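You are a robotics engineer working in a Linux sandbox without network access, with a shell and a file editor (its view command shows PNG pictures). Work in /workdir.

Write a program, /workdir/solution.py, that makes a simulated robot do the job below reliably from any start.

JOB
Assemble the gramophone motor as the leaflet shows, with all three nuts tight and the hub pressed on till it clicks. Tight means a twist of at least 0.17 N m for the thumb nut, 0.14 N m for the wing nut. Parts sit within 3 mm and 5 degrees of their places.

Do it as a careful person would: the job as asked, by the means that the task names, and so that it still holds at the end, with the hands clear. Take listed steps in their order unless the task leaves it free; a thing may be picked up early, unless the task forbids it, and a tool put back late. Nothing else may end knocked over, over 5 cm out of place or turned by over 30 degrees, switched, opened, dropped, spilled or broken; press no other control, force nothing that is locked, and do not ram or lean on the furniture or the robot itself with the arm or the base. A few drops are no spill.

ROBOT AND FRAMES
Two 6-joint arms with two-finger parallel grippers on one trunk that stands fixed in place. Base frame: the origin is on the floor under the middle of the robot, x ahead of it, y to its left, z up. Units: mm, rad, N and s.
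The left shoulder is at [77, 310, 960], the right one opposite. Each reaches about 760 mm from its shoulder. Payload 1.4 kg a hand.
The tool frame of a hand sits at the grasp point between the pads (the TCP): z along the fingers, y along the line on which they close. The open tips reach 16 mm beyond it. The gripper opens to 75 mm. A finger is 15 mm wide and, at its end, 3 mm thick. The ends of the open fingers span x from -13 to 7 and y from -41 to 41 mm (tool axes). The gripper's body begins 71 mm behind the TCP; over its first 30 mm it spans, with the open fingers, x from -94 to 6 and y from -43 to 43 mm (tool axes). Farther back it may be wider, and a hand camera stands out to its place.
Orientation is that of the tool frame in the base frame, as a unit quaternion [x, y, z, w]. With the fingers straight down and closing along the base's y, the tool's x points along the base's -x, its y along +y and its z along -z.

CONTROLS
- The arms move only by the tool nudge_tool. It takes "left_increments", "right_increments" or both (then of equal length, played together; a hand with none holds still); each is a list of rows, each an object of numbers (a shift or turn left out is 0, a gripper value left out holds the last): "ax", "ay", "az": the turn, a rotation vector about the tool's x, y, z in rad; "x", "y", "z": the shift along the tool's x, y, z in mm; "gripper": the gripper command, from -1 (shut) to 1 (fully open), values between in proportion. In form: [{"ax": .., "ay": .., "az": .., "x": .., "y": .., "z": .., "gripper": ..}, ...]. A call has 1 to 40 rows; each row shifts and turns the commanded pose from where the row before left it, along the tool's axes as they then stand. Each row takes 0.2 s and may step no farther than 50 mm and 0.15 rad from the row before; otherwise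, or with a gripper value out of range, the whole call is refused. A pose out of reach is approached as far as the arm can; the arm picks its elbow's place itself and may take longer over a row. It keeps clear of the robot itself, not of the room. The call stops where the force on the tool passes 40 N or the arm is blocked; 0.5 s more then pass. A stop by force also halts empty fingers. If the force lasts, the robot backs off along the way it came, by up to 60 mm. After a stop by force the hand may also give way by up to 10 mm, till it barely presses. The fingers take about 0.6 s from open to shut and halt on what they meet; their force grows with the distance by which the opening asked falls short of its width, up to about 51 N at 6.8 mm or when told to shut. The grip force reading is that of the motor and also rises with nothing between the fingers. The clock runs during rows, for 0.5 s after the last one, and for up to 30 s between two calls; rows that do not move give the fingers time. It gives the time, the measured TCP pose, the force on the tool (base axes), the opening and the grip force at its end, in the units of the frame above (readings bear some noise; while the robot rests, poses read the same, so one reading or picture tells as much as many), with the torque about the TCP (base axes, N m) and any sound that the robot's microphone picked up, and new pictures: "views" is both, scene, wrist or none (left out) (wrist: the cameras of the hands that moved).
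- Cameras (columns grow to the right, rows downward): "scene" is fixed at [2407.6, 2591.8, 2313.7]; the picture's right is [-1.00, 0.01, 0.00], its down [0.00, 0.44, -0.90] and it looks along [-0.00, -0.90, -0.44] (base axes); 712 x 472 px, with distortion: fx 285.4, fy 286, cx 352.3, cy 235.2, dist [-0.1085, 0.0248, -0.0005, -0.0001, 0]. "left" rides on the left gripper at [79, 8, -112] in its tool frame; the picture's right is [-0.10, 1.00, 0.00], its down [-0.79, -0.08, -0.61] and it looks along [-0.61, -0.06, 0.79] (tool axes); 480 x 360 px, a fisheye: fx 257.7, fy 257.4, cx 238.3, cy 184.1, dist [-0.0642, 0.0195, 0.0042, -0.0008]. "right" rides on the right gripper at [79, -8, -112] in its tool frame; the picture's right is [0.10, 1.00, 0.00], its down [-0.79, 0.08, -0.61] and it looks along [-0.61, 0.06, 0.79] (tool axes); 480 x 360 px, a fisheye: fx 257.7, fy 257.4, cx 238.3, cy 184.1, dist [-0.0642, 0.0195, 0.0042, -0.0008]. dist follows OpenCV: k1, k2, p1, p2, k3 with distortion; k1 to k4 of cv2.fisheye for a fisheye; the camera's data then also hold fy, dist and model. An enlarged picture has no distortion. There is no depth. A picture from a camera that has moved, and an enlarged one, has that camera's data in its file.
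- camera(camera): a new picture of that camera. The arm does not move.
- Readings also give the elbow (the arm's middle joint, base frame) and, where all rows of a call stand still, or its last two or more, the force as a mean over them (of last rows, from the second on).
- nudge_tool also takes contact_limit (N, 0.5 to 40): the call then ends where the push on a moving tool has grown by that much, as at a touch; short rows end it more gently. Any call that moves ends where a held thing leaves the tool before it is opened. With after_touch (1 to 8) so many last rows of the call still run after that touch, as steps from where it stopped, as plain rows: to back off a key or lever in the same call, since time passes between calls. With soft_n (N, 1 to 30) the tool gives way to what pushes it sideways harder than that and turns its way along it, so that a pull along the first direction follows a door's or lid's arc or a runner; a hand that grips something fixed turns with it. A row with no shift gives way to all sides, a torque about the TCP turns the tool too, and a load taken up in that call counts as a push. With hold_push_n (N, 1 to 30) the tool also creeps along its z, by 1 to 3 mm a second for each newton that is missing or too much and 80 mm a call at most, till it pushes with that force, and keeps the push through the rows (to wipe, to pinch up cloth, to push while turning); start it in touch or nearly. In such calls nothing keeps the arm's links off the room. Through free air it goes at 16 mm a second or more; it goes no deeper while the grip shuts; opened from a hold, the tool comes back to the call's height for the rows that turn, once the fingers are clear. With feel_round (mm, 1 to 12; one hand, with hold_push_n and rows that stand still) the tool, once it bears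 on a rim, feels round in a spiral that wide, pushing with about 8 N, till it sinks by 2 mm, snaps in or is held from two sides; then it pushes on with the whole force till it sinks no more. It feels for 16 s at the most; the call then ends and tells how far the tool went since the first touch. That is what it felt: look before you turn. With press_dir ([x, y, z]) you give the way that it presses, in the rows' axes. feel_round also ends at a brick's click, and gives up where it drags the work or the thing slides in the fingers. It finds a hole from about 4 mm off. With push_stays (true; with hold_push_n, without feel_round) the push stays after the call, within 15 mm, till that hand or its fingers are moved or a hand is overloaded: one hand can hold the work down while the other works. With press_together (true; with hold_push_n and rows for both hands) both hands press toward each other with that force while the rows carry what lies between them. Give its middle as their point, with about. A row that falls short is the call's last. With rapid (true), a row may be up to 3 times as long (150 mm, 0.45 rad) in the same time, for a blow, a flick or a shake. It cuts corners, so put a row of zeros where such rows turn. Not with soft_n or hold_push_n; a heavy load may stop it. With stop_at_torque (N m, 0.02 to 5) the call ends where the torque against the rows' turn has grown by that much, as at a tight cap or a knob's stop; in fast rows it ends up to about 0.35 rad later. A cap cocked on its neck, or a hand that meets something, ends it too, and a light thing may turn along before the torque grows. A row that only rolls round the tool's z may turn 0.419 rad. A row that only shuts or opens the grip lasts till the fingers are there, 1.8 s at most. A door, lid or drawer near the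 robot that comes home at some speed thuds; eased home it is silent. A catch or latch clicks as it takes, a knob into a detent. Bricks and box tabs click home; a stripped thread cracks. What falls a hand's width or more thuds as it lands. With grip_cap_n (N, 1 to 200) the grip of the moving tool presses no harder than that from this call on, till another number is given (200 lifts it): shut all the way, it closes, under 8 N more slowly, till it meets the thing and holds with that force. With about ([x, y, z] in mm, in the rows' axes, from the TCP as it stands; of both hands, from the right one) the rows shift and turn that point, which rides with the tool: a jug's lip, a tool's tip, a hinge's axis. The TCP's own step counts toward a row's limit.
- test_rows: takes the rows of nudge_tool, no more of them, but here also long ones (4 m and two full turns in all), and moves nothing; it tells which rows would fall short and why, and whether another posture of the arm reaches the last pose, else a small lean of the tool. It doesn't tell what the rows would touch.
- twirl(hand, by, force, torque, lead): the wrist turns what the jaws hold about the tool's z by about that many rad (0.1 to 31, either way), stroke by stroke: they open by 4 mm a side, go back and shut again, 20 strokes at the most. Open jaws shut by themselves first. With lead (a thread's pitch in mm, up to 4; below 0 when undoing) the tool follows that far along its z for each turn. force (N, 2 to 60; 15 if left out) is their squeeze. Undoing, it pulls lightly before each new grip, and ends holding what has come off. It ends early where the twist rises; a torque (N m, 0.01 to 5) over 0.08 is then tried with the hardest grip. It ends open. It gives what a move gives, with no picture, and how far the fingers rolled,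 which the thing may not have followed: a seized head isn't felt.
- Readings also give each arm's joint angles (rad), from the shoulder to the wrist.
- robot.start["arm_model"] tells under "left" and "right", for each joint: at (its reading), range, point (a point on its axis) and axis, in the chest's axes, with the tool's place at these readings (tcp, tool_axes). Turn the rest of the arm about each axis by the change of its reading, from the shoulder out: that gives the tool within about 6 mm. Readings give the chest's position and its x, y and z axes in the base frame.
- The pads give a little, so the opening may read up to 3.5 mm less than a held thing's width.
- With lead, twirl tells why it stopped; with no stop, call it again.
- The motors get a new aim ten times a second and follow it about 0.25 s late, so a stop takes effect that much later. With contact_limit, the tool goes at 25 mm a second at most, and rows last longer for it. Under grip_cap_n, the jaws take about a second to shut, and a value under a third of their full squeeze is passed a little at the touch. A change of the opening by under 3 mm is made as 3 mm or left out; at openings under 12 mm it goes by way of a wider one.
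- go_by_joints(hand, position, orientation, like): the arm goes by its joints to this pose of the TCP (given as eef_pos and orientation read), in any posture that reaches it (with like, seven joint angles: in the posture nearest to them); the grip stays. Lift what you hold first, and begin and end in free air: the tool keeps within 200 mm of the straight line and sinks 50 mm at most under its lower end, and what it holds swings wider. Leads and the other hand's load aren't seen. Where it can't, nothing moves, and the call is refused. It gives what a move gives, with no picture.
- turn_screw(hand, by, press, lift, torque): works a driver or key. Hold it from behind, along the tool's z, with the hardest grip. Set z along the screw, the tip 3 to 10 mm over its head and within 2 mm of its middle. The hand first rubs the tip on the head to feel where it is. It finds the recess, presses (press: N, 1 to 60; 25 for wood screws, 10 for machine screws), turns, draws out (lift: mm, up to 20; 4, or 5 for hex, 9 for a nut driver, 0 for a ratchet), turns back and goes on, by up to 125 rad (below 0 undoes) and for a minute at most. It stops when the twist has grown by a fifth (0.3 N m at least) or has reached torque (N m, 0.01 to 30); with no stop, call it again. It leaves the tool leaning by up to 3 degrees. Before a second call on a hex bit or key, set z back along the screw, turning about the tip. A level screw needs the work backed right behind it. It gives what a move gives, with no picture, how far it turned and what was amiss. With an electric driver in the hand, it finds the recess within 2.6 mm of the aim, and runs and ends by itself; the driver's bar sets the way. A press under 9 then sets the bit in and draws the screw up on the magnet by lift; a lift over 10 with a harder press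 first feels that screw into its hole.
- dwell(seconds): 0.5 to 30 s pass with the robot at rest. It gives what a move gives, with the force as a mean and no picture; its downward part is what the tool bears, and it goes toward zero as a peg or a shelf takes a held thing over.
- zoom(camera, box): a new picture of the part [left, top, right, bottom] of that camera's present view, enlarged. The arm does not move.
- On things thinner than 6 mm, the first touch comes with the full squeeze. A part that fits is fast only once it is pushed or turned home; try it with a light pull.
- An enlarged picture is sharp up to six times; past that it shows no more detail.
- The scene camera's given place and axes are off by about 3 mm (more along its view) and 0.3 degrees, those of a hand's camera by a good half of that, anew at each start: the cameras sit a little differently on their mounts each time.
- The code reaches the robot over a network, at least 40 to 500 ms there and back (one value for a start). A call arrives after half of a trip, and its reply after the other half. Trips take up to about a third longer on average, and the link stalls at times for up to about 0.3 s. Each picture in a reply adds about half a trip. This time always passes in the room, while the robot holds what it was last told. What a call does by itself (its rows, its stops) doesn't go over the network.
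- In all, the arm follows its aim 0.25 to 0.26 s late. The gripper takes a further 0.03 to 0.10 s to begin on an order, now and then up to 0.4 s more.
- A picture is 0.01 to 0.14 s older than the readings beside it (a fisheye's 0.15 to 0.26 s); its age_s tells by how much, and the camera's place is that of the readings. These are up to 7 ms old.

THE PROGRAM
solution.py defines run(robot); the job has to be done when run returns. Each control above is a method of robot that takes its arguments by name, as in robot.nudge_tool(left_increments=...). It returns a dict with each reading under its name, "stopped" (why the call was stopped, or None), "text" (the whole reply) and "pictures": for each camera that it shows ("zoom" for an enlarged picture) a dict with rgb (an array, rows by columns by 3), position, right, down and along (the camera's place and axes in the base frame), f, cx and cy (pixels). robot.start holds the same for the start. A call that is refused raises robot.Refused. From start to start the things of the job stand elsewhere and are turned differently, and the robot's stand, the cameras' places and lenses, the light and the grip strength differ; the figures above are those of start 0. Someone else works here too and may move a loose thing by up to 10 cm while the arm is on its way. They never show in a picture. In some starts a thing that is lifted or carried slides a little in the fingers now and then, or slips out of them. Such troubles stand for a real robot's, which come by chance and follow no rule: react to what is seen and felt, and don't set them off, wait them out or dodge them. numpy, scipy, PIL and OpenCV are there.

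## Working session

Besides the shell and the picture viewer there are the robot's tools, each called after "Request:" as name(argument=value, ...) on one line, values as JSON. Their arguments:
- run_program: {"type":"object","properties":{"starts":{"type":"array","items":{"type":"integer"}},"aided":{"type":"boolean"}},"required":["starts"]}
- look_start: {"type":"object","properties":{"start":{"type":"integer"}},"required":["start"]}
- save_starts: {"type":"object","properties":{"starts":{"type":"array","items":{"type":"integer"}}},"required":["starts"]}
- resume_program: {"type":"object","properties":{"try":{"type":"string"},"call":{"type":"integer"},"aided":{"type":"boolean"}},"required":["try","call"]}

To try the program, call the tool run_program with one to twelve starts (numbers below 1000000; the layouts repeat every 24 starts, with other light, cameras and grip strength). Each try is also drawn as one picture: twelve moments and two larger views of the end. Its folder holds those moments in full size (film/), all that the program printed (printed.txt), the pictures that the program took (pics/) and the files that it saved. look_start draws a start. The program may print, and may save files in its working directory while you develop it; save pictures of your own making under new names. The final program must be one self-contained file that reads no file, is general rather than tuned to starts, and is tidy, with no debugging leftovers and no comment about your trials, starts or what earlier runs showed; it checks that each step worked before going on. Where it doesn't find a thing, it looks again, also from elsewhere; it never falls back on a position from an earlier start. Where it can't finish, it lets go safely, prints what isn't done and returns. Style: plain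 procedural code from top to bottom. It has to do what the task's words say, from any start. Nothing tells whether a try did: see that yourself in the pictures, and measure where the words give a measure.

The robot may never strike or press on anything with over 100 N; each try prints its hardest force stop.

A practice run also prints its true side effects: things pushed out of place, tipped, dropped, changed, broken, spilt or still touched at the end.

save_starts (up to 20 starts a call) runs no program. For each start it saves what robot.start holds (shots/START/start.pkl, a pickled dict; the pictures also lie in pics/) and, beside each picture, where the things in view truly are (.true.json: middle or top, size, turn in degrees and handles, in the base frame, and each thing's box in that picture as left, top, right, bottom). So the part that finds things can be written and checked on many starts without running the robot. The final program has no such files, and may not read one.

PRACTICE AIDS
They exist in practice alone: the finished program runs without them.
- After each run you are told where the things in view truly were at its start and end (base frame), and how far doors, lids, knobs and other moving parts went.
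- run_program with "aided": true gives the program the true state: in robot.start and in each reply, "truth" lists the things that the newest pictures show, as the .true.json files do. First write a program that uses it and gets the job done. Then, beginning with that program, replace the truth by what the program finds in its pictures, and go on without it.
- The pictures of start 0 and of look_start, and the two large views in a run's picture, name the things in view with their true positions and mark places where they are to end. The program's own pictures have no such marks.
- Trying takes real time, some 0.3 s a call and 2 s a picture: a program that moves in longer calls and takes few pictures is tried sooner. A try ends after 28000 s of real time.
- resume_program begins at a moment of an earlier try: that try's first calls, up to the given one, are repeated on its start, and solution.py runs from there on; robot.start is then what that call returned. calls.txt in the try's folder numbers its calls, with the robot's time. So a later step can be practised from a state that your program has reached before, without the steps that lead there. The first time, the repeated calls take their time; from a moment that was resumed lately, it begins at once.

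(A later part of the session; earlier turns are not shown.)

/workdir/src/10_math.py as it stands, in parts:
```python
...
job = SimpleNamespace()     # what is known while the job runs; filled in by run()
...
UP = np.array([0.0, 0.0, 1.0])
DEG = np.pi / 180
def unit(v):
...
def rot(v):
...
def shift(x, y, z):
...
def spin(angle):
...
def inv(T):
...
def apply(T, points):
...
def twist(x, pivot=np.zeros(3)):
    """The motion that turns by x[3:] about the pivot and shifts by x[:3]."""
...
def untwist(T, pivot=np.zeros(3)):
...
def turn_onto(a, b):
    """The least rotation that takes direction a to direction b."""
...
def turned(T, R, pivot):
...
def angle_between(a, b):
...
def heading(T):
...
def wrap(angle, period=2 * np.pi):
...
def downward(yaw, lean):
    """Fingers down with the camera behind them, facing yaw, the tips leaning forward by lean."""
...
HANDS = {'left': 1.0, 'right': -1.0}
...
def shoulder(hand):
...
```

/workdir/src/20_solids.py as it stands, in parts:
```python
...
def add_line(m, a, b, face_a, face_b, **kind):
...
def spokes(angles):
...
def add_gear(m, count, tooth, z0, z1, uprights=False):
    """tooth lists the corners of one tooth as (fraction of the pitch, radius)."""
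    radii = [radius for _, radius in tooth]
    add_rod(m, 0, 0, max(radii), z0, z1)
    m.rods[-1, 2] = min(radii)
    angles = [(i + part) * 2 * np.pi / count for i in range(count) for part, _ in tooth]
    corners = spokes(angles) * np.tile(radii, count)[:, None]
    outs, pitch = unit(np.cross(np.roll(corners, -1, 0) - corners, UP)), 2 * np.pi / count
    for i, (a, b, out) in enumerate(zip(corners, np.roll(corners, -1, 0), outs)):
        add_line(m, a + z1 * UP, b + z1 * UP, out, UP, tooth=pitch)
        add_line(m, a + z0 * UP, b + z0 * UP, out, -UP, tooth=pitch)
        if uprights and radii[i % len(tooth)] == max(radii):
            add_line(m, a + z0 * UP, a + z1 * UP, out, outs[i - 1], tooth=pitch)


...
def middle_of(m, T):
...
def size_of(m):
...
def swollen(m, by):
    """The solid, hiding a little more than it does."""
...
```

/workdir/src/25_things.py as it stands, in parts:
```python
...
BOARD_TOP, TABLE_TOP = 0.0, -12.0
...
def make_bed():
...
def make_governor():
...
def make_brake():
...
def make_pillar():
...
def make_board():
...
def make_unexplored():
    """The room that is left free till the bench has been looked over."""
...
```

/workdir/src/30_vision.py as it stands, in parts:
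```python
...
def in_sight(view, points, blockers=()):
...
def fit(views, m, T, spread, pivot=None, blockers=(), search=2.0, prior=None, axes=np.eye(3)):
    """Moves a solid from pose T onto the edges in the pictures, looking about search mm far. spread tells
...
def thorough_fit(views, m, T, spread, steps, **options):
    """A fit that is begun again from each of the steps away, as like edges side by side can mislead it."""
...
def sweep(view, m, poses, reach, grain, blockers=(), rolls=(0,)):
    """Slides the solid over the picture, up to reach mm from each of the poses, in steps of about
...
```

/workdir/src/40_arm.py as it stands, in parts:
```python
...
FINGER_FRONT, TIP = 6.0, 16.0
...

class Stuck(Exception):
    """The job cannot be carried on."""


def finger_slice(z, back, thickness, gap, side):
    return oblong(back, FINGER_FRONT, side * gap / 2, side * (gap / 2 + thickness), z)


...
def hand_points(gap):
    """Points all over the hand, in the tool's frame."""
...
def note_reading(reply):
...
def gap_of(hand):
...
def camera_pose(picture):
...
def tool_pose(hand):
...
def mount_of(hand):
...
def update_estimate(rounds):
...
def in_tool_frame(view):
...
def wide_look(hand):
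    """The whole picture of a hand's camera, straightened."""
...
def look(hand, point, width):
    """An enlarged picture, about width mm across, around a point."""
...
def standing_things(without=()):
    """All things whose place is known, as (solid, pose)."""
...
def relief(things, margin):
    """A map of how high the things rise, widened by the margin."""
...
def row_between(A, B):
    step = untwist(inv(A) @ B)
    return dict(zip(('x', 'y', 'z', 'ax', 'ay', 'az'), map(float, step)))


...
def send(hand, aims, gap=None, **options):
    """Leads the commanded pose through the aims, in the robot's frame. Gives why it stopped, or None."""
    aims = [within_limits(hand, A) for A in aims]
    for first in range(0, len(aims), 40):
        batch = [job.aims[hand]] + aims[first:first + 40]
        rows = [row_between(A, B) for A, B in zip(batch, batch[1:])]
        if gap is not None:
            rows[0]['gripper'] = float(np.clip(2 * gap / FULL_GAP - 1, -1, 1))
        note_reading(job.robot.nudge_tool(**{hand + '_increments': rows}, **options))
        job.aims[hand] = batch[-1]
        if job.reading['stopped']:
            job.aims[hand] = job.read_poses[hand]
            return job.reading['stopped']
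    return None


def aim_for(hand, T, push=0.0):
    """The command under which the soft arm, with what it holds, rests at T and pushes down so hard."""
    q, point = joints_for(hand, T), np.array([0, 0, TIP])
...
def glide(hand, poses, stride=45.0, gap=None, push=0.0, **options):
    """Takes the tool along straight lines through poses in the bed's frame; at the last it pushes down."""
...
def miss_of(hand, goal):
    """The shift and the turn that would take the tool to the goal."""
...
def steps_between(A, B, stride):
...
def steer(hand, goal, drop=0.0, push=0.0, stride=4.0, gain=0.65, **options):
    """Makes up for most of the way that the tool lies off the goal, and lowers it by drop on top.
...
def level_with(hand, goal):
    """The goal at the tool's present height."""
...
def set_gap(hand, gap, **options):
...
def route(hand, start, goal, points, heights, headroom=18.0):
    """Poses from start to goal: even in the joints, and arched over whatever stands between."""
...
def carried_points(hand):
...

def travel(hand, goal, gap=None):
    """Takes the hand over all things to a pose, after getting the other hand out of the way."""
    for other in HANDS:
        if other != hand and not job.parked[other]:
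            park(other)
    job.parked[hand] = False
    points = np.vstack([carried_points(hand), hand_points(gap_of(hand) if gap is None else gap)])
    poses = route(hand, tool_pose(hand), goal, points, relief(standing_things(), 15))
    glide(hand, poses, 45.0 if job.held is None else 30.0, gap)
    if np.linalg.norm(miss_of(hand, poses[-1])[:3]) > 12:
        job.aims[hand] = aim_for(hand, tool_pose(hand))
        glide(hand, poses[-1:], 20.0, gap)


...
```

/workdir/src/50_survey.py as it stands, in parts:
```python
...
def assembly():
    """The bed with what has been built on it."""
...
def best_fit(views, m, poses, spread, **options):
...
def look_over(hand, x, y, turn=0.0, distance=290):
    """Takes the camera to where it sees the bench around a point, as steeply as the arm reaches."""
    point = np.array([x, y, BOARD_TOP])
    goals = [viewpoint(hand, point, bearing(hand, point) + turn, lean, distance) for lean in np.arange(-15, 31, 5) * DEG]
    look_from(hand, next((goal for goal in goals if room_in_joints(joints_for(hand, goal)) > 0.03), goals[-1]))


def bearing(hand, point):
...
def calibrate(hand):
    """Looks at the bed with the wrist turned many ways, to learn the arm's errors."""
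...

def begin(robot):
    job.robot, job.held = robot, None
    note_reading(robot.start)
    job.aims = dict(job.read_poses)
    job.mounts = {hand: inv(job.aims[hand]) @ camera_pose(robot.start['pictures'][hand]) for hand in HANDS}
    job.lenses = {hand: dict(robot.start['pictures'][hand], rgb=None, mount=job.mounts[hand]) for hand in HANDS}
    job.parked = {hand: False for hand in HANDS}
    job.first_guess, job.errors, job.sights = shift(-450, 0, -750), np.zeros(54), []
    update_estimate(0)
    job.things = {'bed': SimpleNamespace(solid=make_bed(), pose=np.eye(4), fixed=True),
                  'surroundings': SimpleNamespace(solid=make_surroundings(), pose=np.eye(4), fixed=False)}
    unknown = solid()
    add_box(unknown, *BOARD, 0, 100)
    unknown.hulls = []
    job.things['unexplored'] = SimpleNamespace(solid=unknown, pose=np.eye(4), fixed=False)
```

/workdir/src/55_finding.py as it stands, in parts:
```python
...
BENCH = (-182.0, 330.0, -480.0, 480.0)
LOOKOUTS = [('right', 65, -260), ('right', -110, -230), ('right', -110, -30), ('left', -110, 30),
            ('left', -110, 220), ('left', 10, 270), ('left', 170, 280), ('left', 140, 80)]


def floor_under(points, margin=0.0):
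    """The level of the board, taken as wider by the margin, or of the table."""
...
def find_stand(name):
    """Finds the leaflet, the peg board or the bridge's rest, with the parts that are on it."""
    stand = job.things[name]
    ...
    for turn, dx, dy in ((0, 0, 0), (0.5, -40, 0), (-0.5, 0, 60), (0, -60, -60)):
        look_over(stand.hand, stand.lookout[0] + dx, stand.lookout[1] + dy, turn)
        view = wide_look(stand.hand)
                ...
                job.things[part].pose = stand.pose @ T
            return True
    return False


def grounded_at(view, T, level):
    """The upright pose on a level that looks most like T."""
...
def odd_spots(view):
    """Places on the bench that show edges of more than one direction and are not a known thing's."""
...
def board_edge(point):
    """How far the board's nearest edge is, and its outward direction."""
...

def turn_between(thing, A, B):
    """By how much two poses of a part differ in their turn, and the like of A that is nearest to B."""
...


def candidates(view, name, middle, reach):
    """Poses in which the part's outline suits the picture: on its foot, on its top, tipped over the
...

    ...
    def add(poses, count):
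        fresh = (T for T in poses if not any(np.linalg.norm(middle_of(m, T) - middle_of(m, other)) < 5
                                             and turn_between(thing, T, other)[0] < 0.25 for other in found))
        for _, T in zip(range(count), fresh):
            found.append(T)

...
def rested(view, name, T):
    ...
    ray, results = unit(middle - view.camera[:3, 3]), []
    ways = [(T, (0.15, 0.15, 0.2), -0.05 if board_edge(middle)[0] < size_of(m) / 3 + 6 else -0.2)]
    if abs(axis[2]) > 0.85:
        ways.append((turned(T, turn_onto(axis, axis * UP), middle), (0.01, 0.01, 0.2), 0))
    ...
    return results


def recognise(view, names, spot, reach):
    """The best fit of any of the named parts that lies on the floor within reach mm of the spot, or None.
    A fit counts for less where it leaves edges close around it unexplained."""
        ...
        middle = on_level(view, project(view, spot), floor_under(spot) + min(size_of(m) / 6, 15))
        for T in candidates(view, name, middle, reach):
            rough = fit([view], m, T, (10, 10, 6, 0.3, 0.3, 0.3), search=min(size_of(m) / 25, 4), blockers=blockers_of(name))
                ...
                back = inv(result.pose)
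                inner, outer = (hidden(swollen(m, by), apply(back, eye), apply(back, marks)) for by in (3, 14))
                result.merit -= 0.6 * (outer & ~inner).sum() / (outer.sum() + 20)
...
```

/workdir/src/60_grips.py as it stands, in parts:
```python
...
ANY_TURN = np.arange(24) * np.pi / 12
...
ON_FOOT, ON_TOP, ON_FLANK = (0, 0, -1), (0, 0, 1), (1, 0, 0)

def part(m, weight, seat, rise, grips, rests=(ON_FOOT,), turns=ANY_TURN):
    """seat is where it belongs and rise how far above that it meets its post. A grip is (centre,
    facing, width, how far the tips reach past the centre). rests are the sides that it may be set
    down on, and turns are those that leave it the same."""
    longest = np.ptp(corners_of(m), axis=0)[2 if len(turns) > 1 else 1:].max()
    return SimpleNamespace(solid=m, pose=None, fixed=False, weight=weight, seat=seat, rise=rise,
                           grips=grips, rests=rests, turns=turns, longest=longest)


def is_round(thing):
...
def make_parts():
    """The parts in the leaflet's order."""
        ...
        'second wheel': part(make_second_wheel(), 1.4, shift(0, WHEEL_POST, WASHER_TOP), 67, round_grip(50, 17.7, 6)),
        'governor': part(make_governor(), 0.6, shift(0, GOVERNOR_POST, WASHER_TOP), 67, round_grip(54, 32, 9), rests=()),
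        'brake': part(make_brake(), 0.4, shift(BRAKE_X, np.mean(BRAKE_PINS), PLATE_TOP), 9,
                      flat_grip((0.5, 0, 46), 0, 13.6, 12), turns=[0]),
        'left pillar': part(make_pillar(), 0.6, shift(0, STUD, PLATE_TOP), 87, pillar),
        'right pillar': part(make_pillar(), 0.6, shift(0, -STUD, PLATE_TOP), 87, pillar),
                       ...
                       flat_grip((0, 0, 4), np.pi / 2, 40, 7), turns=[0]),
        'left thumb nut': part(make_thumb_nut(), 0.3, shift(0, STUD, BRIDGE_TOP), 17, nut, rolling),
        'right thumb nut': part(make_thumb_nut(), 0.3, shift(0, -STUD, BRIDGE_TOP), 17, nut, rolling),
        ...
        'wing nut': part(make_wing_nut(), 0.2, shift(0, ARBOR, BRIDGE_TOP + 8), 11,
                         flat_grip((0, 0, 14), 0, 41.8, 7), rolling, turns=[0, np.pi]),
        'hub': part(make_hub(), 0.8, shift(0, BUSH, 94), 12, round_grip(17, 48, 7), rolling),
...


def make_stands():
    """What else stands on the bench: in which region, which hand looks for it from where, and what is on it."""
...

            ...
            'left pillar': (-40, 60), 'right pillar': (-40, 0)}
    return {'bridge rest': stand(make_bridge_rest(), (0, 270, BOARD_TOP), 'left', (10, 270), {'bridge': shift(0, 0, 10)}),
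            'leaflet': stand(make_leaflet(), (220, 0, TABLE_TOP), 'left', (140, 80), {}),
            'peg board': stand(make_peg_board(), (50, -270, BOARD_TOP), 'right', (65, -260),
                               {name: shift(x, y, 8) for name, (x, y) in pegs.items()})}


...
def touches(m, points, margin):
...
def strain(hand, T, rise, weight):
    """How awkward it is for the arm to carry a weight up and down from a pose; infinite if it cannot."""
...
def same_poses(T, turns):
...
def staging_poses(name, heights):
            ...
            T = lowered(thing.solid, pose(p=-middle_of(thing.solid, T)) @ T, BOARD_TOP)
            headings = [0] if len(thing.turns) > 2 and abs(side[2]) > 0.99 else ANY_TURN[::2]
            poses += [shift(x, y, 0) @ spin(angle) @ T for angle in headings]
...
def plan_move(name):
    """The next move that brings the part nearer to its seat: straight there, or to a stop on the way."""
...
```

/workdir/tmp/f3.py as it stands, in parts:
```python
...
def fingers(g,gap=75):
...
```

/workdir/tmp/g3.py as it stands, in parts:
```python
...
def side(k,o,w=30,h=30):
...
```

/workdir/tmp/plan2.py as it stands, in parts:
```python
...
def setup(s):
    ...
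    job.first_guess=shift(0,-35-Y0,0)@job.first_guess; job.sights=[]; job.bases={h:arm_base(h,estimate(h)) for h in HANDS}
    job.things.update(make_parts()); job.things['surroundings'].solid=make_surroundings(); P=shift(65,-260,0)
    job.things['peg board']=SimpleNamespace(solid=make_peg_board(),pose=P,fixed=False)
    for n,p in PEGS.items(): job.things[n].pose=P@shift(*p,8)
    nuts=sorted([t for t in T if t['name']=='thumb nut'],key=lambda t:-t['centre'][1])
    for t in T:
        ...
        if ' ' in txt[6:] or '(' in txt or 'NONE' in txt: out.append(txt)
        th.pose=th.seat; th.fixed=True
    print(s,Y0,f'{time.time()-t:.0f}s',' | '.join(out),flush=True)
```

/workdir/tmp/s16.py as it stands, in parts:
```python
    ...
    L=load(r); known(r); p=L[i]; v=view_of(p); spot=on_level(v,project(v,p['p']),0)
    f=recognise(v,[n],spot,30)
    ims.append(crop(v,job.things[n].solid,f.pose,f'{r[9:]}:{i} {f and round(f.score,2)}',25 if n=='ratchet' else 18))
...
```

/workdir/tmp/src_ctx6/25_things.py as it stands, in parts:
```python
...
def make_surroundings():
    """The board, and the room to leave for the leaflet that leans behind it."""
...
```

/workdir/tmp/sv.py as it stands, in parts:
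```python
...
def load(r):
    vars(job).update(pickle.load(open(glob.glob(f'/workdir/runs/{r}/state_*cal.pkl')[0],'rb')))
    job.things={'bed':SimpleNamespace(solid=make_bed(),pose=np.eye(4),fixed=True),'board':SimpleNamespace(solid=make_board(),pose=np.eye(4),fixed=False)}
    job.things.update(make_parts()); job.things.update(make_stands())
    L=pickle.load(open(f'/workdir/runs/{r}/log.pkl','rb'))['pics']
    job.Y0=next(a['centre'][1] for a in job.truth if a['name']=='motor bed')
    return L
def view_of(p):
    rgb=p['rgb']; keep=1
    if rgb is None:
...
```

View /workdir/tmp/id.png

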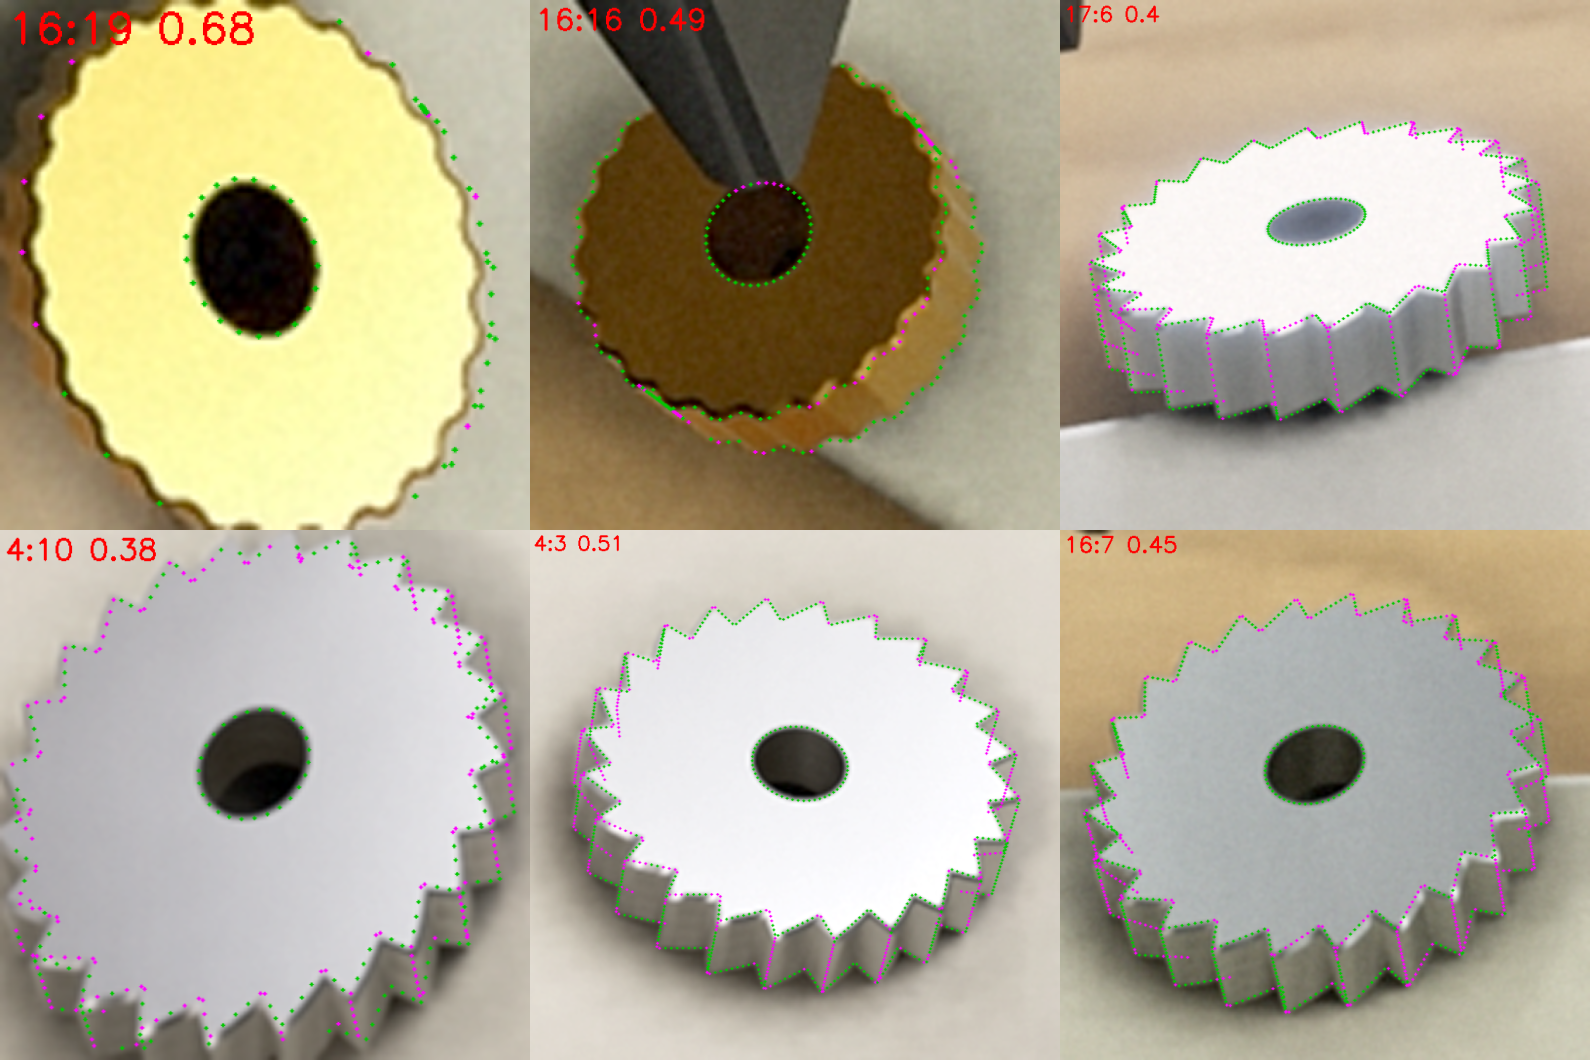

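```bash
cd /workdir; python3 - <<'EOF'
p='src/20_solids.py'; s=open(p).read()
s=s.replace("m.rods[-1, 2] = min(radii)","m.rods[-1, 2] = np.mean(radii)")
s=s.replace("add_line(m, a + z0 * UP, a + z1 * UP, out, outs[i - 1], tooth=pitch)","add_line(m, a + z0 * UP, a + z1 * UP, out, outs[i - 1], crease=0.3, tooth=pitch)")
open(p,'w').write(s)

p='src/40_arm.py'; s=open(p).read()
s=s.replace('''class Stuck(Exception):
    """The job cannot be carried on."""
''','''class Stuck(Exception):
    """The job cannot be carried on."""


class Slipped(Exception):
    """The held part has left the fingers."""
''')
s=s.replace("map(float, step)))","map(float, step.round(7))))")
s=s.replace('''        if job.reading['stopped']:
            job.aims[hand] = job.read_poses[hand]
            return job.reading['stopped']
    return None
''','''        if job.reading['stopped']:
            job.aims[hand] = job.read_poses[hand]
        if job.held is not None and gap_of(job.held.hand) < job.held.width - 5:
            raise Slipped
        if job.reading['stopped']:
            return job.reading['stopped']
    return None
''')
a=s.index("def travel(")
s=s[:a]+'''def go(hand, goal, gap=None):
    """Takes the hand over all things to a pose. Where it meets something, it goes on higher up."""
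    points = np.vstack([carried_points(hand), hand_points(gap_of(hand) if gap is None else gap)])
    heights = np.maximum(relief(standing_things(), 15), BOARD_TOP + 15)
    for extra in (0, 40, 80):
        poses = route(hand, tool_pose(hand), goal, points, heights + extra)
        stopped = glide(hand, poses, 45.0 if job.held is None and not extra else 30.0, gap)
        if not stopped and np.linalg.norm(miss_of(hand, poses[-1])[:3]) < 25:
            return
        job.aims[hand] = aim_for(hand, tool_pose(hand))
    raise Stuck(f'the {hand} arm is held up on its way')


def travel(hand, goal, gap=None):
    """Takes the hand to a pose, after getting the other hand out of the way."""
    for other in HANDS:
        if other != hand:
            park(other)
    job.parked[hand] = False
    go(hand, goal, gap)


def park(hand):
    if not job.parked[hand]:
        go(hand, job.bases[hand] @ pose(downward(0, 0), (260, 420 * HANDS[hand], 990)))
        job.parked[hand] = True

'''
open(p,'w').write(s)

p='src/50_survey.py'; s=open(p).read()
s=s.replace("for lean in np.arange(-15, 31, 5) * DEG]","for lean in np.arange(-15, 46, 5) * DEG]")
s=s[:s.index("def begin(robot)")]
open(p,'w').write(s)

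p='src/60_grips.py'; s=open(p).read()
s=s.replace("def part(m, weight, seat, rise, grips, rests=(ON_FOOT,), turns=ANY_TURN):","def part(m, weight, seat, rise, grips, rests=(ON_FOOT,), turns=ANY_TURN, thread=0.0, tight=0.0):")
s=s.replace('''    down on, and turns are those that leave it the same."""''','''    down on, and turns are those that leave it the same. A nut slides down till thread mm over its
    seat, and is tightened to tight N m."""''')
s=s.replace("grips=grips, rests=rests, turns=turns, longest=longest)","grips=grips, rests=rests, turns=turns, thread=thread, tight=tight, longest=longest)")
s=s.replace("17, nut, rolling),","17, nut, rolling, thread=6, tight=0.3),")
s=s.replace("rolling, turns=[0, np.pi]),","rolling, turns=[0, np.pi], thread=6, tight=0.25),")
s=s.replace("'left', (10, 270), {","'left', (10, 270, 290), {").replace("'left', (140, 80), {})","'left', (400, 60, 450), {})").replace("'right', (65, -260),","'right', (65, -260, 290),")
s=s.replace("part(make_governor(), 0.6,","part(make_governor(), 0.75,").replace("part(make_brake(), 0.4,","part(make_brake(), 0.5,").replace("part(make_pillar(), 0.6,","part(make_pillar(), 0.75,")
s=s.replace("len(thing.turns) > 2 and abs(side[2])","is_round(thing) and abs(side[2])")
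open(p,'w').write(s)

p='src/55_finding.py'; s=open(p).read()
s=s.replace('''LOOKOUTS = [('right', 65, -260), ('right', -110, -230), ('right', -110, -30), ('left', -110, 30),
            ('left', -110, 220), ('left', 10, 270), ('left', 170, 280), ('left', 140, 80)]
''','''LOOKOUTS = [(65, -260), (-110, -230), (-110, -30), (140, 80), (170, 280), (10, 270), (-110, 220), (-110, 30),
            (-90, -370), (-90, 370), (140, -90), (200, -330), (90, 400)]
''')
s=s.replace("look_over(stand.hand, stand.lookout[0] + dx, stand.lookout[1] + dy, turn)","look_over(stand.hand, stand.lookout[0] + dx, stand.lookout[1] + dy, turn, stand.lookout[2])")
s=s.replace('''            return True
    return False


def grounded_at''','''            return
    raise Stuck(f'the {name} was not found')


def grounded_at''')
a=s.index("def turn_between"); b=s.index("def candidates(")
s=s[:a]+'''def nearest_like(thing, A, B):
    """Of the poses in which a part looks as at A, the one that is turned least from B."""
    if is_round(thing):
        return pose(turn_onto(B[:3, 2], A[:3, 2]) @ B[:3, :3], A[:3, 3])
    return max(same_poses(A, thing.turns), key=lambda T: np.trace(T[:3, :3].T @ B[:3, :3]))


def alike(thing, A, B, distance, angle):
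    step = untwist(nearest_like(thing, A, B) @ inv(B), middle_of(thing.solid, B))
    return np.linalg.norm(step[:3]) < distance and np.linalg.norm(step[3:]) < angle


'''+s[b:]
s=s.replace('''        fresh = (T for T in poses if not any(np.linalg.norm(middle_of(m, T) - middle_of(m, other)) < 5
                                             and turn_between(thing, T, other)[0] < 0.25 for other in found))
''','''        fresh = (T for T in poses if not any(alike(thing, T, other, 5, 0.25) for other in found))
''')
s=s.replace('''    ways = [(T, (0.15, 0.15, 0.2), -0.05 if board_edge(middle)[0] < size_of(m) / 3 + 6 else -0.2)]
''','''    over_edge = floor_under(middle, -3) < BOARD_TOP and board_edge(middle)[0] < size_of(m) / 3 + 6
    ways = [(T, (0.15, 0.15, 0.2), -0.05 if over_edge else -0.2)]
''')
s=s.replace("def recognise(view, names, spot, reach):","def recognise(view, names, spot):").replace("that lies on the floor within reach mm of the spot, or None.","that lies on the floor at the spot, or None.")
s=s.replace("for T in candidates(view, name, middle, reach):","for T in candidates(view, name, middle, 14 + size_of(m) / 3):")
s=s.replace("for by in (3, 14))","for by in (3.5, 14))")
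s+='''

def identify(hand, names, spot):
    """Looks closely at a spot. If one of the named parts lies there, notes its pose and gives its name."""
    view = look(hand, spot, max(size_of(job.things[name].solid) for name in names) + 45)
    result = recognise(view, names, spot)
    if result is None or result.merit < 0.27:
        return None
    middle = middle_of(job.things[result.name].solid, result.pose)
    if any(touches(m, apply(inv(T), [middle]), 3) for m, T in standing_things(['board', *names])):
        return None
    job.things[result.name].pose = result.pose
    return result.name


def nearer_hand(x, y):
    return min(HANDS, key=lambda hand: np.hypot(*apply(job.bases[hand], shoulder(hand))[:2] - (x, y)))


def search(names, lookouts):
    """Looks for loose parts from one lookout after another, and then from other sides."""
    missing = list(names)
    for turn, distance in ((0, 290), (0.7, 250), (-0.7, 250)):
        for x, y in lookouts:
            hand = nearer_hand(x, y)
            look_over(hand, x, y, turn, distance)
            view = wide_look(hand)
            for spot in odd_spots(view)[:12]:
                if in_sight(view, spot[None], [(swollen(m, 10), T) for m, T in standing_things(['board'])])[0]:
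                    found = identify(hand, missing, spot)
                    missing = [name for name in missing if name != found]
                if not missing:
                    return
    raise Stuck('not found: ' + ', '.join(missing))


def stand_of(name):
    return next((stand for stand in job.stands if name in job.things[stand].load), None)


def find_again(name, point):
    """Finds a part that is missed, beginning around the point where it was last known to be."""
    thing, stand = job.things[name], stand_of(name)
    if stand is not None:
        before = job.things[stand].pose
        find_stand(stand)
        if np.linalg.norm(untwist(inv(before) @ job.things[stand].pose) * [1, 1, 1, 0, 0, 100]) > 12:
            return
        del job.things[stand].load[name]
    thing.pose = None
    around = [point[:2] + way for way in ((0, 0), (-70, 0), (0, 80), (0, -80))]
    search([name], around + sorted(LOOKOUTS, key=lambda place: np.linalg.norm(place - point[:2])))


def survey():
    """Learns the arms' errors and where everything lies."""
    for hand in HANDS:
        calibrate(hand)
        for name in job.stands:
            if job.things[name].hand == hand:
                find_stand(name)
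    job.things['unexplored'].solid = make_unexplored(40)
    search([name for name in job.parts if job.things[name].pose is None], LOOKOUTS)
    del job.things['unexplored']
    left, right = job.things['left thumb nut'], job.things['right thumb nut']
    left.pose, right.pose = sorted([left.pose, right.pose], key=lambda T: -T[1, 3])

'''
s=s.replace("    job.things['unexplored'].solid = make_unexplored(40)\n","")
open(p,'w').write(s)
EOF
cat > src/70_handling.py <<'EOF'

# ---------------------------------------------------------------- looking at parts

def blockers_of(name):
    return standing_things([name])


def refit(hand, name, reach, turn=0.0):
    """Looks at a part that lies within reach mm, and so many rad about its axis, of where it was seen.
    Tells whether it is there."""
    thing, blockers = job.things[name], blockers_of(name)
    view = look(hand, middle_of(thing.solid, thing.pose), size_of(thing.solid) + 2 * reach + 15)
    guesses = same_poses(thing.pose, np.linspace(-turn, turn, 2 * int(turn / 0.06) + 1))
    guess = sweep(view, thing.solid, guesses, reach, 0.5, blockers)[0]
    spread = (2 + reach / 2, 2 + reach / 2, 1.5, 0.01, 0.01, 0.05 + turn)
    result = fit([view], thing.solid, guess, spread, blockers=blockers, prior=thing.pose)
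    if result.score > 0.33:
        thing.pose = nearest_like(thing, result.pose, thing.pose)
    return result.score > 0.33


def refit_held(loose=False):
    """Measures how the part sits in the fingers. Tells whether it was seen there. A picture tells
    little about its distance, so it is taken to have stayed in place unless it plainly has not."""
    held, pads = job.held, np.array([0, 0, 10.0])
    thing = job.things[held.name]
    m, options = thing.solid, dict(pivot=pads, prior=held.pose, axes=held.pose[:3, :3])
    view = in_tool_frame(look(held.hand, middle_of(m, tool_pose(held.hand) @ held.pose), size_of(m) + 25))
    free = fit([view], m, held.pose, (3, 0.7, 3, 0.01, 0.1, 0.1), search=2.5, **options)
    if free.score < 0.35:
        tipped = [turned(held.pose, rot([0, angle, 0]), pads) for angle in np.arange(-0.6, 0.61, 0.06)]
        other = best_fit([view], m, sweep(view, m, tipped, 10, 0.6)[:3], (6, 1, 6, 0.02, 0.3, 0.2), **options)
        free = other if other.score > free.score + 0.08 else free
    firm = fit([view], m, free.pose, (0.2, 0.2, 0.2, 0.002, 0.003, 0.1), search=1, **options)
    result = firm if firm.score > free.score - 0.06 else free
    if result.score > 0.25:
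        held.pose = nearest_like(thing, result.pose, held.pose)
    return result.score > 0.25


def bed_offset(hand, point, before=None, doubt=1.0):
    """Where the bed truly lies in the frame that the readings give, as seen around a point.
    before is what a picture from nearly the same place has shown, doubt how many mm that may be off."""
    view, bed = look(hand, point * [0.8, 0.7, 0.6], 220), assembly()
    hiding = standing_things([name for name, thing in job.things.items() if thing.fixed] + ['board'])
    if job.held is not None:
        hiding.append((swollen(job.things[job.held.name].solid, 1.5), view.tool @ job.held.pose))
    if before is not None:
        result = fit([view], bed, before, doubt * np.array([1, 1, 0.7, 0.003, 0.003, 0.006]), pivot=point, blockers=hiding)
        return result.pose if result.score > 0.3 else before
    options = dict(pivot=point, blockers=hiding, search=2.5, prior=np.eye(4))
    guesses = [np.eye(4), sweep(view, bed, [twist(np.r_[0, 0, 0, 0, 0, yaw], point) for yaw in (-0.015, 0, 0.015)], 14, 0.8, hiding)[0]]
    spread = (4, 4, 3, 0.01, 0.01, 0.012)
    result = thorough_fit([view], bed, best_fit([view], bed, guesses, spread, **options).pose, spread, [(0, 4, 0), (4, 0, 0)], **options)
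    return result.pose if result.score > 0.3 else np.eye(4)


def still_there(hand, name):
    """Looks at a part from above. Tells whether it lies about as was thought; if not, finds how it lies."""
    thing, before = job.things[name], job.things[name].pose
    middle = middle_of(thing.solid, before)
    if not (refit(hand, name, 16) if stand_of(name) else identify(hand, [name], middle)):
        find_again(name, middle)
        return False
    thing.pose = nearest_like(thing, thing.pose, before)
    return alike(thing, thing.pose, before, 18, 8 * DEG)


def height_on_post(hand, name, seat):
    """How far over its seat a picture shows a part that is on its post, or None if it is not there."""
    thing = job.things[name]
    thing.pose = seat
    place, blockers = bed_offset(hand, seat[:3, 3] + thing.rise * UP) @ seat, blockers_of(name)
    view = look(hand, middle_of(thing.solid, place), size_of(thing.solid) + 30)
    spread = (0.5, 0.5, 1, 0.005, 0.005, 0.003 + 0.1 * (size_of(thing.solid) < 60))
    results = [fit([view], thing.solid, shift(0, 0, lift) @ place, spread, blockers=blockers, search=1.2)
               for lift in np.arange(0, min(thing.rise, 24), 2.0)]
    best = max(results, key=lambda result: result.score - 0.03 * (result is not results[0]))
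    thing.pose = seat @ inv(place) @ best.pose
    return thing.pose[2, 3] - seat[2, 3] if best.score > 0.25 else None


# ---------------------------------------------------------------- taking and putting

def close_on(name, move):
    """Brings the open fingers round the part and shuts them. Tells whether they hold it."""
    thing, hand = job.things[name], move.hand
    for _ in range(4):
        steer(hand, thing.pose @ move.grip, gain=0.8)
        if (abs(miss_of(hand, thing.pose @ move.grip)[:3]) < (1.5, 1.5, max(1, move.bite / 5))).all():
            break
    set_gap(hand, 0)
    if not -5 < gap_of(hand) - move.width < 3:
        open_and_rise(hand, move.width + 14)
        return False
    within = inv(tool_pose(hand)) @ thing.pose
    closing = (thing.pose[:3, :3].T @ (thing.pose @ move.grip)[:3, 1])
    within = turned(within, turn_onto(within[:3, :3] @ closing, (0, 1, 0)), apply(within, move.centre))
    job.held = SimpleNamespace(hand=hand, name=name, width=move.width,
                               pose=shift(0, -apply(within, move.centre)[1], 0) @ within)
    thing.pose = None
    return True


def take(name, move):
    """Grips the part and lifts it. Tells whether that worked."""
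    thing, hand = job.things[name], move.hand
    thing.pose = move.start
    travel(hand, shift(0, 0, 45) @ thing.pose @ move.grip, gap=move.width + 20)
    if not still_there(hand, name):
        return False
    glide(hand, [shift(0, 0, rise) @ thing.pose @ move.grip for rise in (30, 5)], stride=14, gap=move.width + 14)
    if not refit(hand, name, 4):
        open_and_rise(hand, move.width + 14)
        return False
    if not close_on(name, move):
        return False
    if stand_of(name):
        del job.things[stand_of(name)].load[name]
    glide(hand, [tool_pose(hand), shift(0, 0, 45) @ tool_pose(hand)], stride=9)
    return True


def height_over(hand, goal):
    return -miss_of(hand, goal)[2]


def touch_down(goal, rise, depth):
    """Lowers the held part squarely till it is depth mm on its post or bears on the tip. Tells if it went on."""
    hand = job.held.hand
    for _ in range(5):
        steer(hand, level_with(hand, goal), drop=np.clip(height_over(hand, goal) - rise - 2.5, 0.3, 6))
        if np.linalg.norm(miss_of(hand, goal)[:2]) < 0.7 and height_over(hand, goal) < rise + 5:
            break
    steer(hand, level_with(hand, goal), drop=max(height_over(hand, goal) - rise + depth, 3), push=1.5, stride=3)
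    if rise - depth < height_over(hand, goal) < rise - 1.2:
        steer(hand, tool_pose(hand), push=1.5, stride=3)
    return height_over(hand, goal) < rise - depth


def thread_on(seat, bed):
    """Brings the held part onto its post. Gives the tool's pose for the seat, or None if it did not go on.
    Where a small part bears on the tip, both are equally far from the camera, so a picture shows the miss."""
    held, hand, thing = job.held, job.held.hand, job.things[job.held.name]
    tip, small = seat[:3, 3] + thing.rise * UP, size_of(thing.solid) < 150
    doubt, depth = 1.0 if small else 0.3, np.clip((thing.rise - thing.thread) / 3, 3, 7)
    steer(hand, shift(0, 0, thing.rise + 9) @ bed @ seat @ inv(held.pose), gain=0.8)
    bed = bed_offset(hand, tip, bed, doubt)
    place, gain = bed @ seat, 1.0
    ray = unit(tip - apply(tool_pose(hand), mount_of(hand)[:3, 3]))
    ahead = unit(ray * [1, 1, 0])
    for along, across in ((0, 0), (0, 0), (1.3, 0), (-1.3, 0), (0, 0), (0, 1.3), (0, -1.3), (2.6, 0), (-2.6, 0)):
        offset = along * ahead + across * np.cross(UP, ahead)
        goal = pose(p=offset) @ place @ inv(held.pose)
        if touch_down(goal, thing.rise, depth):
            return goal
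        refit_held()
        T = tool_pose(hand) @ held.pose
        miss = untwist(shift(0, 0, thing.rise) @ bed_offset(hand, tip, bed, doubt) @ seat @ inv(T), T[:3, 3])
        miss[:3] += offset - small * np.clip(miss[2] / ray[2], -5, 5) * ray
        height = small * np.clip(T[2, 3] - place[2, 3] - thing.rise + 0.5, -2, 3)
        place = twist(np.r_[gain * np.clip(miss[:2], -4, 4), height, 0, 0, gain * miss[5]], place[:3, 3]) @ place
        glide(hand, [tool_pose(hand), shift(0, 0, 12 + 5 * (not small)) @ tool_pose(hand)], stride=5)
        gain = 0.6
    return None


def wiggle(hand, point, turn):
    """Rocks the hand a little about a point, and turns it to and fro about the upright there."""
    A, pivot = job.aims[hand], apply(job.read_poses[hand] @ inv(tool_pose(hand)), point)
    phases = np.arange(1, 9) * np.pi / 4
    send(hand, [twist(np.r_[0, 0, 0, 0.012 * out[:2], turn * out[1]], pivot) @ A for out in spokes(phases)] + [A])


def lower(goal):
    """Lowers the held part along its post till it bears. Tells how far it is then above the goal."""
    hand = job.held.hand
    if height_over(hand, goal) > 1.5:
        glide(hand, [level_with(hand, goal), goal], stride=6, push=1.5)
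    for push in (3, 5, 7):
        if height_over(hand, goal) < 2:
            break
        send(hand, steps_between(job.aims[hand], aim_for(hand, goal, push), 4))
        if height_over(hand, goal) > 2:
            wiggle(hand, apply(tool_pose(hand), job.held.pose[:3, 3]), 0.1 if is_round(job.things[job.held.name]) else 0.01)
    return height_over(hand, goal)


def put(name, seat):
    """Threads the held part onto its post and lowers it till it bears. Tells whether it went on."""
    thing, held, hand = job.things[name], job.held, job.held.hand
    aside = -55 if name == 'bridge' else 0
    travel(hand, shift(aside, 0, thing.rise + 14) @ seat @ inv(held.pose))
    refit_held()
    bed = bed_offset(hand, seat[:3, 3] + thing.rise * UP)
    if aside:
        glide(hand, [shift(0, 0, thing.rise + 14) @ bed @ seat @ inv(held.pose)], stride=12)
    goal = thread_on(seat, bed)
    if goal is not None:
        lower(shift(0, 0, thing.thread) @ goal)
    return goal is not None


def set_down(T):
    """Lowers the held part to the board, about as the pose T says."""
    held, hand = job.held, job.held.hand
    travel(hand, shift(0, 0, 35) @ T @ inv(held.pose))
    refit_held()
    goal = T @ inv(held.pose)
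    goal = shift(0, 0, BOARD_TOP - apply(goal, carried_points(hand))[:, 2].min()) @ goal
    steer(hand, shift(0, 0, 5) @ goal, gain=1, stride=8)
    steer(hand, level_with(hand, goal), drop=4 + height_over(hand, goal), stride=3)


def open_and_rise(hand, gap):
    glide(hand, [tool_pose(hand)], stride=15)
    set_gap(hand, gap)
    glide(hand, [shift(0, 0, 45) @ tool_pose(hand)], stride=10)


def let_go(T):
    """Opens the fingers just enough, and lifts the hand off the part, which is left at T."""
    held, job.held = job.held, None
    job.things[held.name].pose = T
    open_and_rise(held.hand, held.width + 9)

EOF
cat > src/75_fastening.py <<'EOF'

# ---------------------------------------------------------------- nuts and hub

SWING = 104 * DEG           # how far the wrist rolls to either side
TIPS_OVER_SEAT = {'left thumb nut': 5.5, 'right thumb nut': 5.5, 'wing nut': 9.0}


def plan_turning(name):
    """The hand that turns a nut most easily, and the tool's pose there in the middle of its swing."""
    thing, best = job.things[name], None
    for hand in HANDS:
        for lean in (15, 20, 25, 30):
            tips = thing.seat[:3, 3] + TIPS_OVER_SEAT[name] * UP
            middle = pose(downward(bearing(hand, tips), lean * DEG), tips) @ shift(-2, 0, -TIP)
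            poses = [turned(middle, rot(angle * UP), tips) for angle in np.linspace(-SWING, SWING, 7)]
            cost = max(strain(hand, T, 0, 0) for T in poses) + lean / 20
            if best is None or cost < best.cost:
                best = SimpleNamespace(cost=cost, hand=hand, middle=middle, axis=tips)
    if best.cost == np.inf:
        raise Stuck(f'neither arm reaches round the {name}')
    return best


def swing(plan, end, step, gap, **options):
    """Sets the fingers, then turns the hand about the nut's axis to an angle. Tells whether it stopped early."""
    angles = np.linspace(plan.angle, end, int(abs(end - plan.angle) / step) + 2)[1:]
    aims = [aim_for(plan.hand, plan.bed @ turned(plan.middle, rot(angle * UP), plan.axis)) for angle in angles]
    stopped = send(plan.hand, [job.aims[plan.hand]] + aims, gap, rapid=step > 0.15, **options)
    plan.angle = wrap(heading(tool_pose(plan.hand)) - heading(plan.bed @ plan.middle))
    return bool(stopped)


def grip_angle(plan, thing, highest):
    """The angle of the swing, up to highest, at which the fingers face the nut squarely."""
    if is_round(thing):
        return highest
    return highest - (highest - heading(thing.pose) + heading(plan.bed @ plan.middle)) % np.pi


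def screw_down(name):
    """Runs a nut down its thread stroke by stroke, and tightens it where it meets its seat."""
    thing, plan = job.things[name], plan_turning(name)
    hand, width = plan.hand, thing.grips[0][2]
    wide, light = width + (9 if is_round(thing) else 14), width - (3.2 if is_round(thing) else 2.2)
    travel(hand, shift(0, 0, 35) @ plan.middle, gap=wide)
    plan.bed, plan.angle = bed_offset(hand, plan.axis), 0.0
    thing.pose = plan.bed @ thing.pose
    glide(hand, [shift(0, 0, 20) @ plan.bed @ plan.middle, plan.bed @ plan.middle], stride=8)
    plan.bed = pose(p=0.7 * np.clip(miss_of(hand, plan.bed @ plan.middle)[:3], -2, 2) * UP) @ plan.bed
    met_seat = False
    for _ in range(30):
        if not is_round(thing):
            follow_wings(plan, name)
        start = grip_angle(plan, thing, 0.6 if met_seat and is_round(thing) else SWING)
        swing(plan, start, 0.38, wide)
        start = plan.angle
        if met_seat:
            if swing(plan, max(start - 1.2, -SWING), 0.06, 0, stop_at_torque=thing.tight):
                break
            met_seat = False
        else:
            met_seat = swing(plan, -SWING if is_round(thing) else -np.pi / 2, 0.38, light, stop_at_torque=0.1)
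        thing.pose = thing.pose @ spin(plan.angle - start)
    else:
        open_and_rise(hand, wide)
        raise Stuck(f'the {name} does not come tight')
    open_and_rise(hand, wide)
    return hand


def follow_wings(plan, name):
    """Measures how far the wing nut has come."""
    thing = job.things[name]
    before = thing.pose
    if refit(plan.hand, name, 2, turn=0.4):
        thing.pose = pose(p=np.r_[before[:2, 3], thing.pose[2, 3]]) @ spin(heading(thing.pose))


def press_home():
    """Presses the held part down, harder and harder, till it is heard to click. Tells whether it was."""
    hand = job.held.hand
    T = tool_pose(hand)
    for push in (8, 13, 18, 23, 27, 31, 35):
        stopped = send(hand, steps_between(job.aims[hand], aim_for(hand, T, push), 8))
        if any(sound in str(job.reading.get('heard')) for sound in ('snap', 'click')):
            return True
        if stopped:
            break
    return False

EOF
cat > src/80_job.py <<'EOF'

# ---------------------------------------------------------------- the job

def begin(robot):
    job.robot, job.held = robot, None
    note_reading(robot.start)
    job.aims = dict(job.read_poses)
    job.mounts = {hand: inv(job.aims[hand]) @ camera_pose(robot.start['pictures'][hand]) for hand in HANDS}
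    job.lenses = {hand: dict(robot.start['pictures'][hand], rgb=None, mount=job.mounts[hand]) for hand in HANDS}
    job.parked = {hand: False for hand in HANDS}
    job.first_guess, job.errors, job.sights = shift(-450, 0, -750), np.zeros(54), []
    update_estimate(0)
    parts, stands = make_parts(), make_stands()
    job.parts, job.stands, job.things = list(parts), list(stands), {**parts, **stands}
    for name, m in (('bed', make_bed()), ('board', make_board()), ('unexplored', make_unexplored())):
        job.things[name] = SimpleNamespace(solid=m, pose=np.eye(4), fixed=name == 'bed')


def bring_to_seat(name):
    """Makes one move with a part. Gives the hand and the seat if it has put the part on its post."""
    move = plan_move(name)
    if move is None:
        raise Stuck(f'the {name} lies where no grip reaches it')
    if not take(name, move):
        return None
    if move.rest is not None:
        set_down(move.goal)
        let_go(move.rest)
        return None
    if not (put(name, move.goal) or put(name, move.goal)):
        raise Stuck(f'the {name} does not go onto its post')
    if name == 'hub' and not press_home():
        let_go(move.goal)
        raise Stuck('the hub does not click')
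    let_go(move.goal)
    return move


def fit_part(name):
    thing = job.things[name]
    for _ in range(14):
        try:
            move = bring_to_seat(name)
        except Slipped:
            held, job.held = job.held, None
            point = middle_of(thing.solid, tool_pose(held.hand) @ held.pose)
            open_and_rise(held.hand, held.width + 9)
            find_again(name, point)
            continue
        if move is None:
            continue
        height = height_on_post(move.hand, name, move.goal)
        if thing.thread and height is not None:
            height = height_on_post(screw_down(name), name, thing.pose @ shift(0, 0, -height))
        if height is None or height > 2.5:
            raise Stuck(f'the {name} is not on its seat')
        thing.pose, thing.fixed = shift(0, 0, 0) @ move.goal, True
        return
    raise Stuck(f'the {name} could not be brought to its place')


def run(robot):
    begin(robot)
    try:
        survey()
        for name in job.parts:
            fit_part(name)
    except Stuck as trouble:
        print('Stopped:', trouble)
        print('Not done:', ', '.join(name for name in job.parts if not job.things[name].fixed))
    for hand in HANDS:
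        park(hand)
EOF
./mk.sh; sed -i 's/recognise(v,\[n\],spot,30)/recognise(v,[n],spot)/' tmp/s15.py tmp/s16.py; OMP_NUM_THREADS=1 python3 tmp/s15.py 0 > tmp/o0.txt 2>&1 & OMP_NUM_THREADS=1 python3 tmp/s15.py 1 > tmp/o1.txt 2>&1; wait; cat tmp/o0.txt tmp/o1.txt | grep "ratch\|thumb\|Error\|line"
```

```text
2049 solution.py
17 6 ratchet t 23 -> ratchet err [1. 1. 1.] tilt 22 s0.44 m0.39 |  9.8s
17 11 thumb n t 28 -> left th err [-1.  3.  2.] tilt 32 s0.47 m0.32 |  7.6s
17 19 thumb n t 28 -> left th err [-3. -2.  0.] tilt 27 s0.48 m0.40 |  11.6s
17 20 thumb n t 51 -> left th err [-3. -2.  1.] tilt 54 s0.41 m0.34 |  12.3s
4 3 ratchet t 0 -> ratchet err [4. 5. 0.] tilt 0 s0.56 m0.51 |  8.8s
4 8 ratchet t 0 -> ratchet err [7. 6. 0.] tilt 0 s0.47 m0.44 |  7.7s
4 10 ratchet t 0 -> ratchet err [15.  5.  0.] tilt 0 s0.40 m0.26 | hub:0.15 8.2s
4 15 thumb n t 0 -> left th err [-1. -1.  0.] tilt 0 s0.78 m0.69 |  8.0s
4 16 thumb n t 0 -> left th err [-1. -1.  0.] tilt 0 s0.75 m0.71 | hub:0.17 7.9s
4 19 thumb n t 0 -> left th err [-4. -0.  0.] tilt 0 s0.80 m0.71 |  9.4s
22 6 ratchet t 24 -> ratchet err [0. 1. 1.] tilt 24 s0.49 m0.42 |  10.1s
22 11 thumb n t 0 -> left th err [-2.  2.  0.] tilt 1 s0.60 m0.54 |  10.6s
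22 14 thumb n t 0 -> left th err [ 6. -6.  0.] tilt 0 s0.59 m0.57 | hub:0.19 8.5s
22 18 thumb n t 0 -> left th err [-4.  0.  0.] tilt 0 s0.71 m0.71 | pawl:0.11 9.7s
22 20 thumb n t 0 -> left th err [-4. -2.  0.] tilt 0 s0.51 m0.51 | g nut:0.17 pawl:0.12 11.4s
16 7 ratchet t 0 -> ratchet err [2. 3. 0.] tilt 0 s0.49 m0.46 |  10.7s
16 16 thumb n t 0 -> left th err [-3. -1.  0.] tilt 0 s0.49 m0.49 |  8.4s
16 17 thumb n t 0 -> left th err [-3. -1.  0.] tilt 0 s0.72 m0.67 | hub:0.23 10.5s
16 19 thumb n t 0 -> left th err [-2. -1.  0.] tilt 0 s0.49 m0.44 | hub:0.16 g nut:0.12 9.1s
```

```bash
cd /workdir; python3 - <<'EOF'
p='src/55_finding.py'; s=open(p).read()
s=s.replace("def identify(hand, names, spot):","def identify(hand, names, spot, least_merit=0.27):").replace("result.merit < 0.27:","result.merit < least_merit:")
open(p,'w').write(s)
p='src/70_handling.py'; s=open(p).read()
s=s.replace("identify(hand, [name], middle))","identify(hand, [name], middle, 0.18))")
open(p,'w').write(s)
p='tmp/plan2.py'; s=open(p).read()
a=s.index("    job.things.update(make_parts())"); b=s.index("    nuts=sorted")
s=s[:a]+'''    job.things={'bed':SimpleNamespace(solid=make_bed(),pose=np.eye(4),fixed=True),'board':SimpleNamespace(solid=make_board(),pose=np.eye(4),fixed=False)}
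    job.things.update(make_parts()); job.things.update(make_stands())
    job.things['leaflet'].pose=shift(205,0,-12)
    for n,P in (('peg board',shift(65,-260,0)),('bridge rest',shift(10,268,0))):
        job.things[n].pose=P
        for k,U in job.things[n].load.items(): job.things[k].pose=P@U
'''+s[b:]
s=s.replace("make_surroundings()","make_board()").replace("        th.pose=th.seat; th.fixed=True\n","""        th.pose=th.seat; th.fixed=True
        if th.thread:
            p=plan_turning(n); out.append(f'turn {p.hand[0]}{p.cost:.1f}/{angle_between(p.middle[:3,2],-UP)/DEG:.0f}')
""")
open(p,'w').write(s)
EOF
OMP_NUM_THREADS=1 python3 tmp/plan2.py $(seq 0 2 23) > tmp/o0.txt 2>&1 & OMP_NUM_THREADS=1 python3 tmp/plan2.py $(seq 1 2 23) > tmp/o1.txt 2>&1; wait; cat tmp/o0.txt tmp/o1.txt | sort -n
```

```text
    p=plan_turning(n); out.append(f'turn {p.hand[0]}{p.cost:.1f}/{angle_between(p.middle[:3,2],-UP)/DEG:.0f}')
    p=plan_turning(n); out.append(f'turn {p.hand[0]}{p.cost:.1f}/{angle_between(p.middle[:3,2],-UP)/DEG:.0f}')
    raise Stuck(f'neither arm reaches round the {name}')
    raise Stuck(f'neither arm reaches round the {name}')
  File "/workdir/src/75_fastening.py", line 20, in plan_turning
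  File "/workdir/src/75_fastening.py", line 20, in plan_turning
  File "/workdir/tmp/plan2.py", line 44, in <module>
  File "/workdir/tmp/plan2.py", line 44, in <module>
Stuck: neither arm reaches round the wing nut
Stuck: neither arm reaches round the wing nut
Traceback (most recent call last):
Traceback (most recent call last):
```

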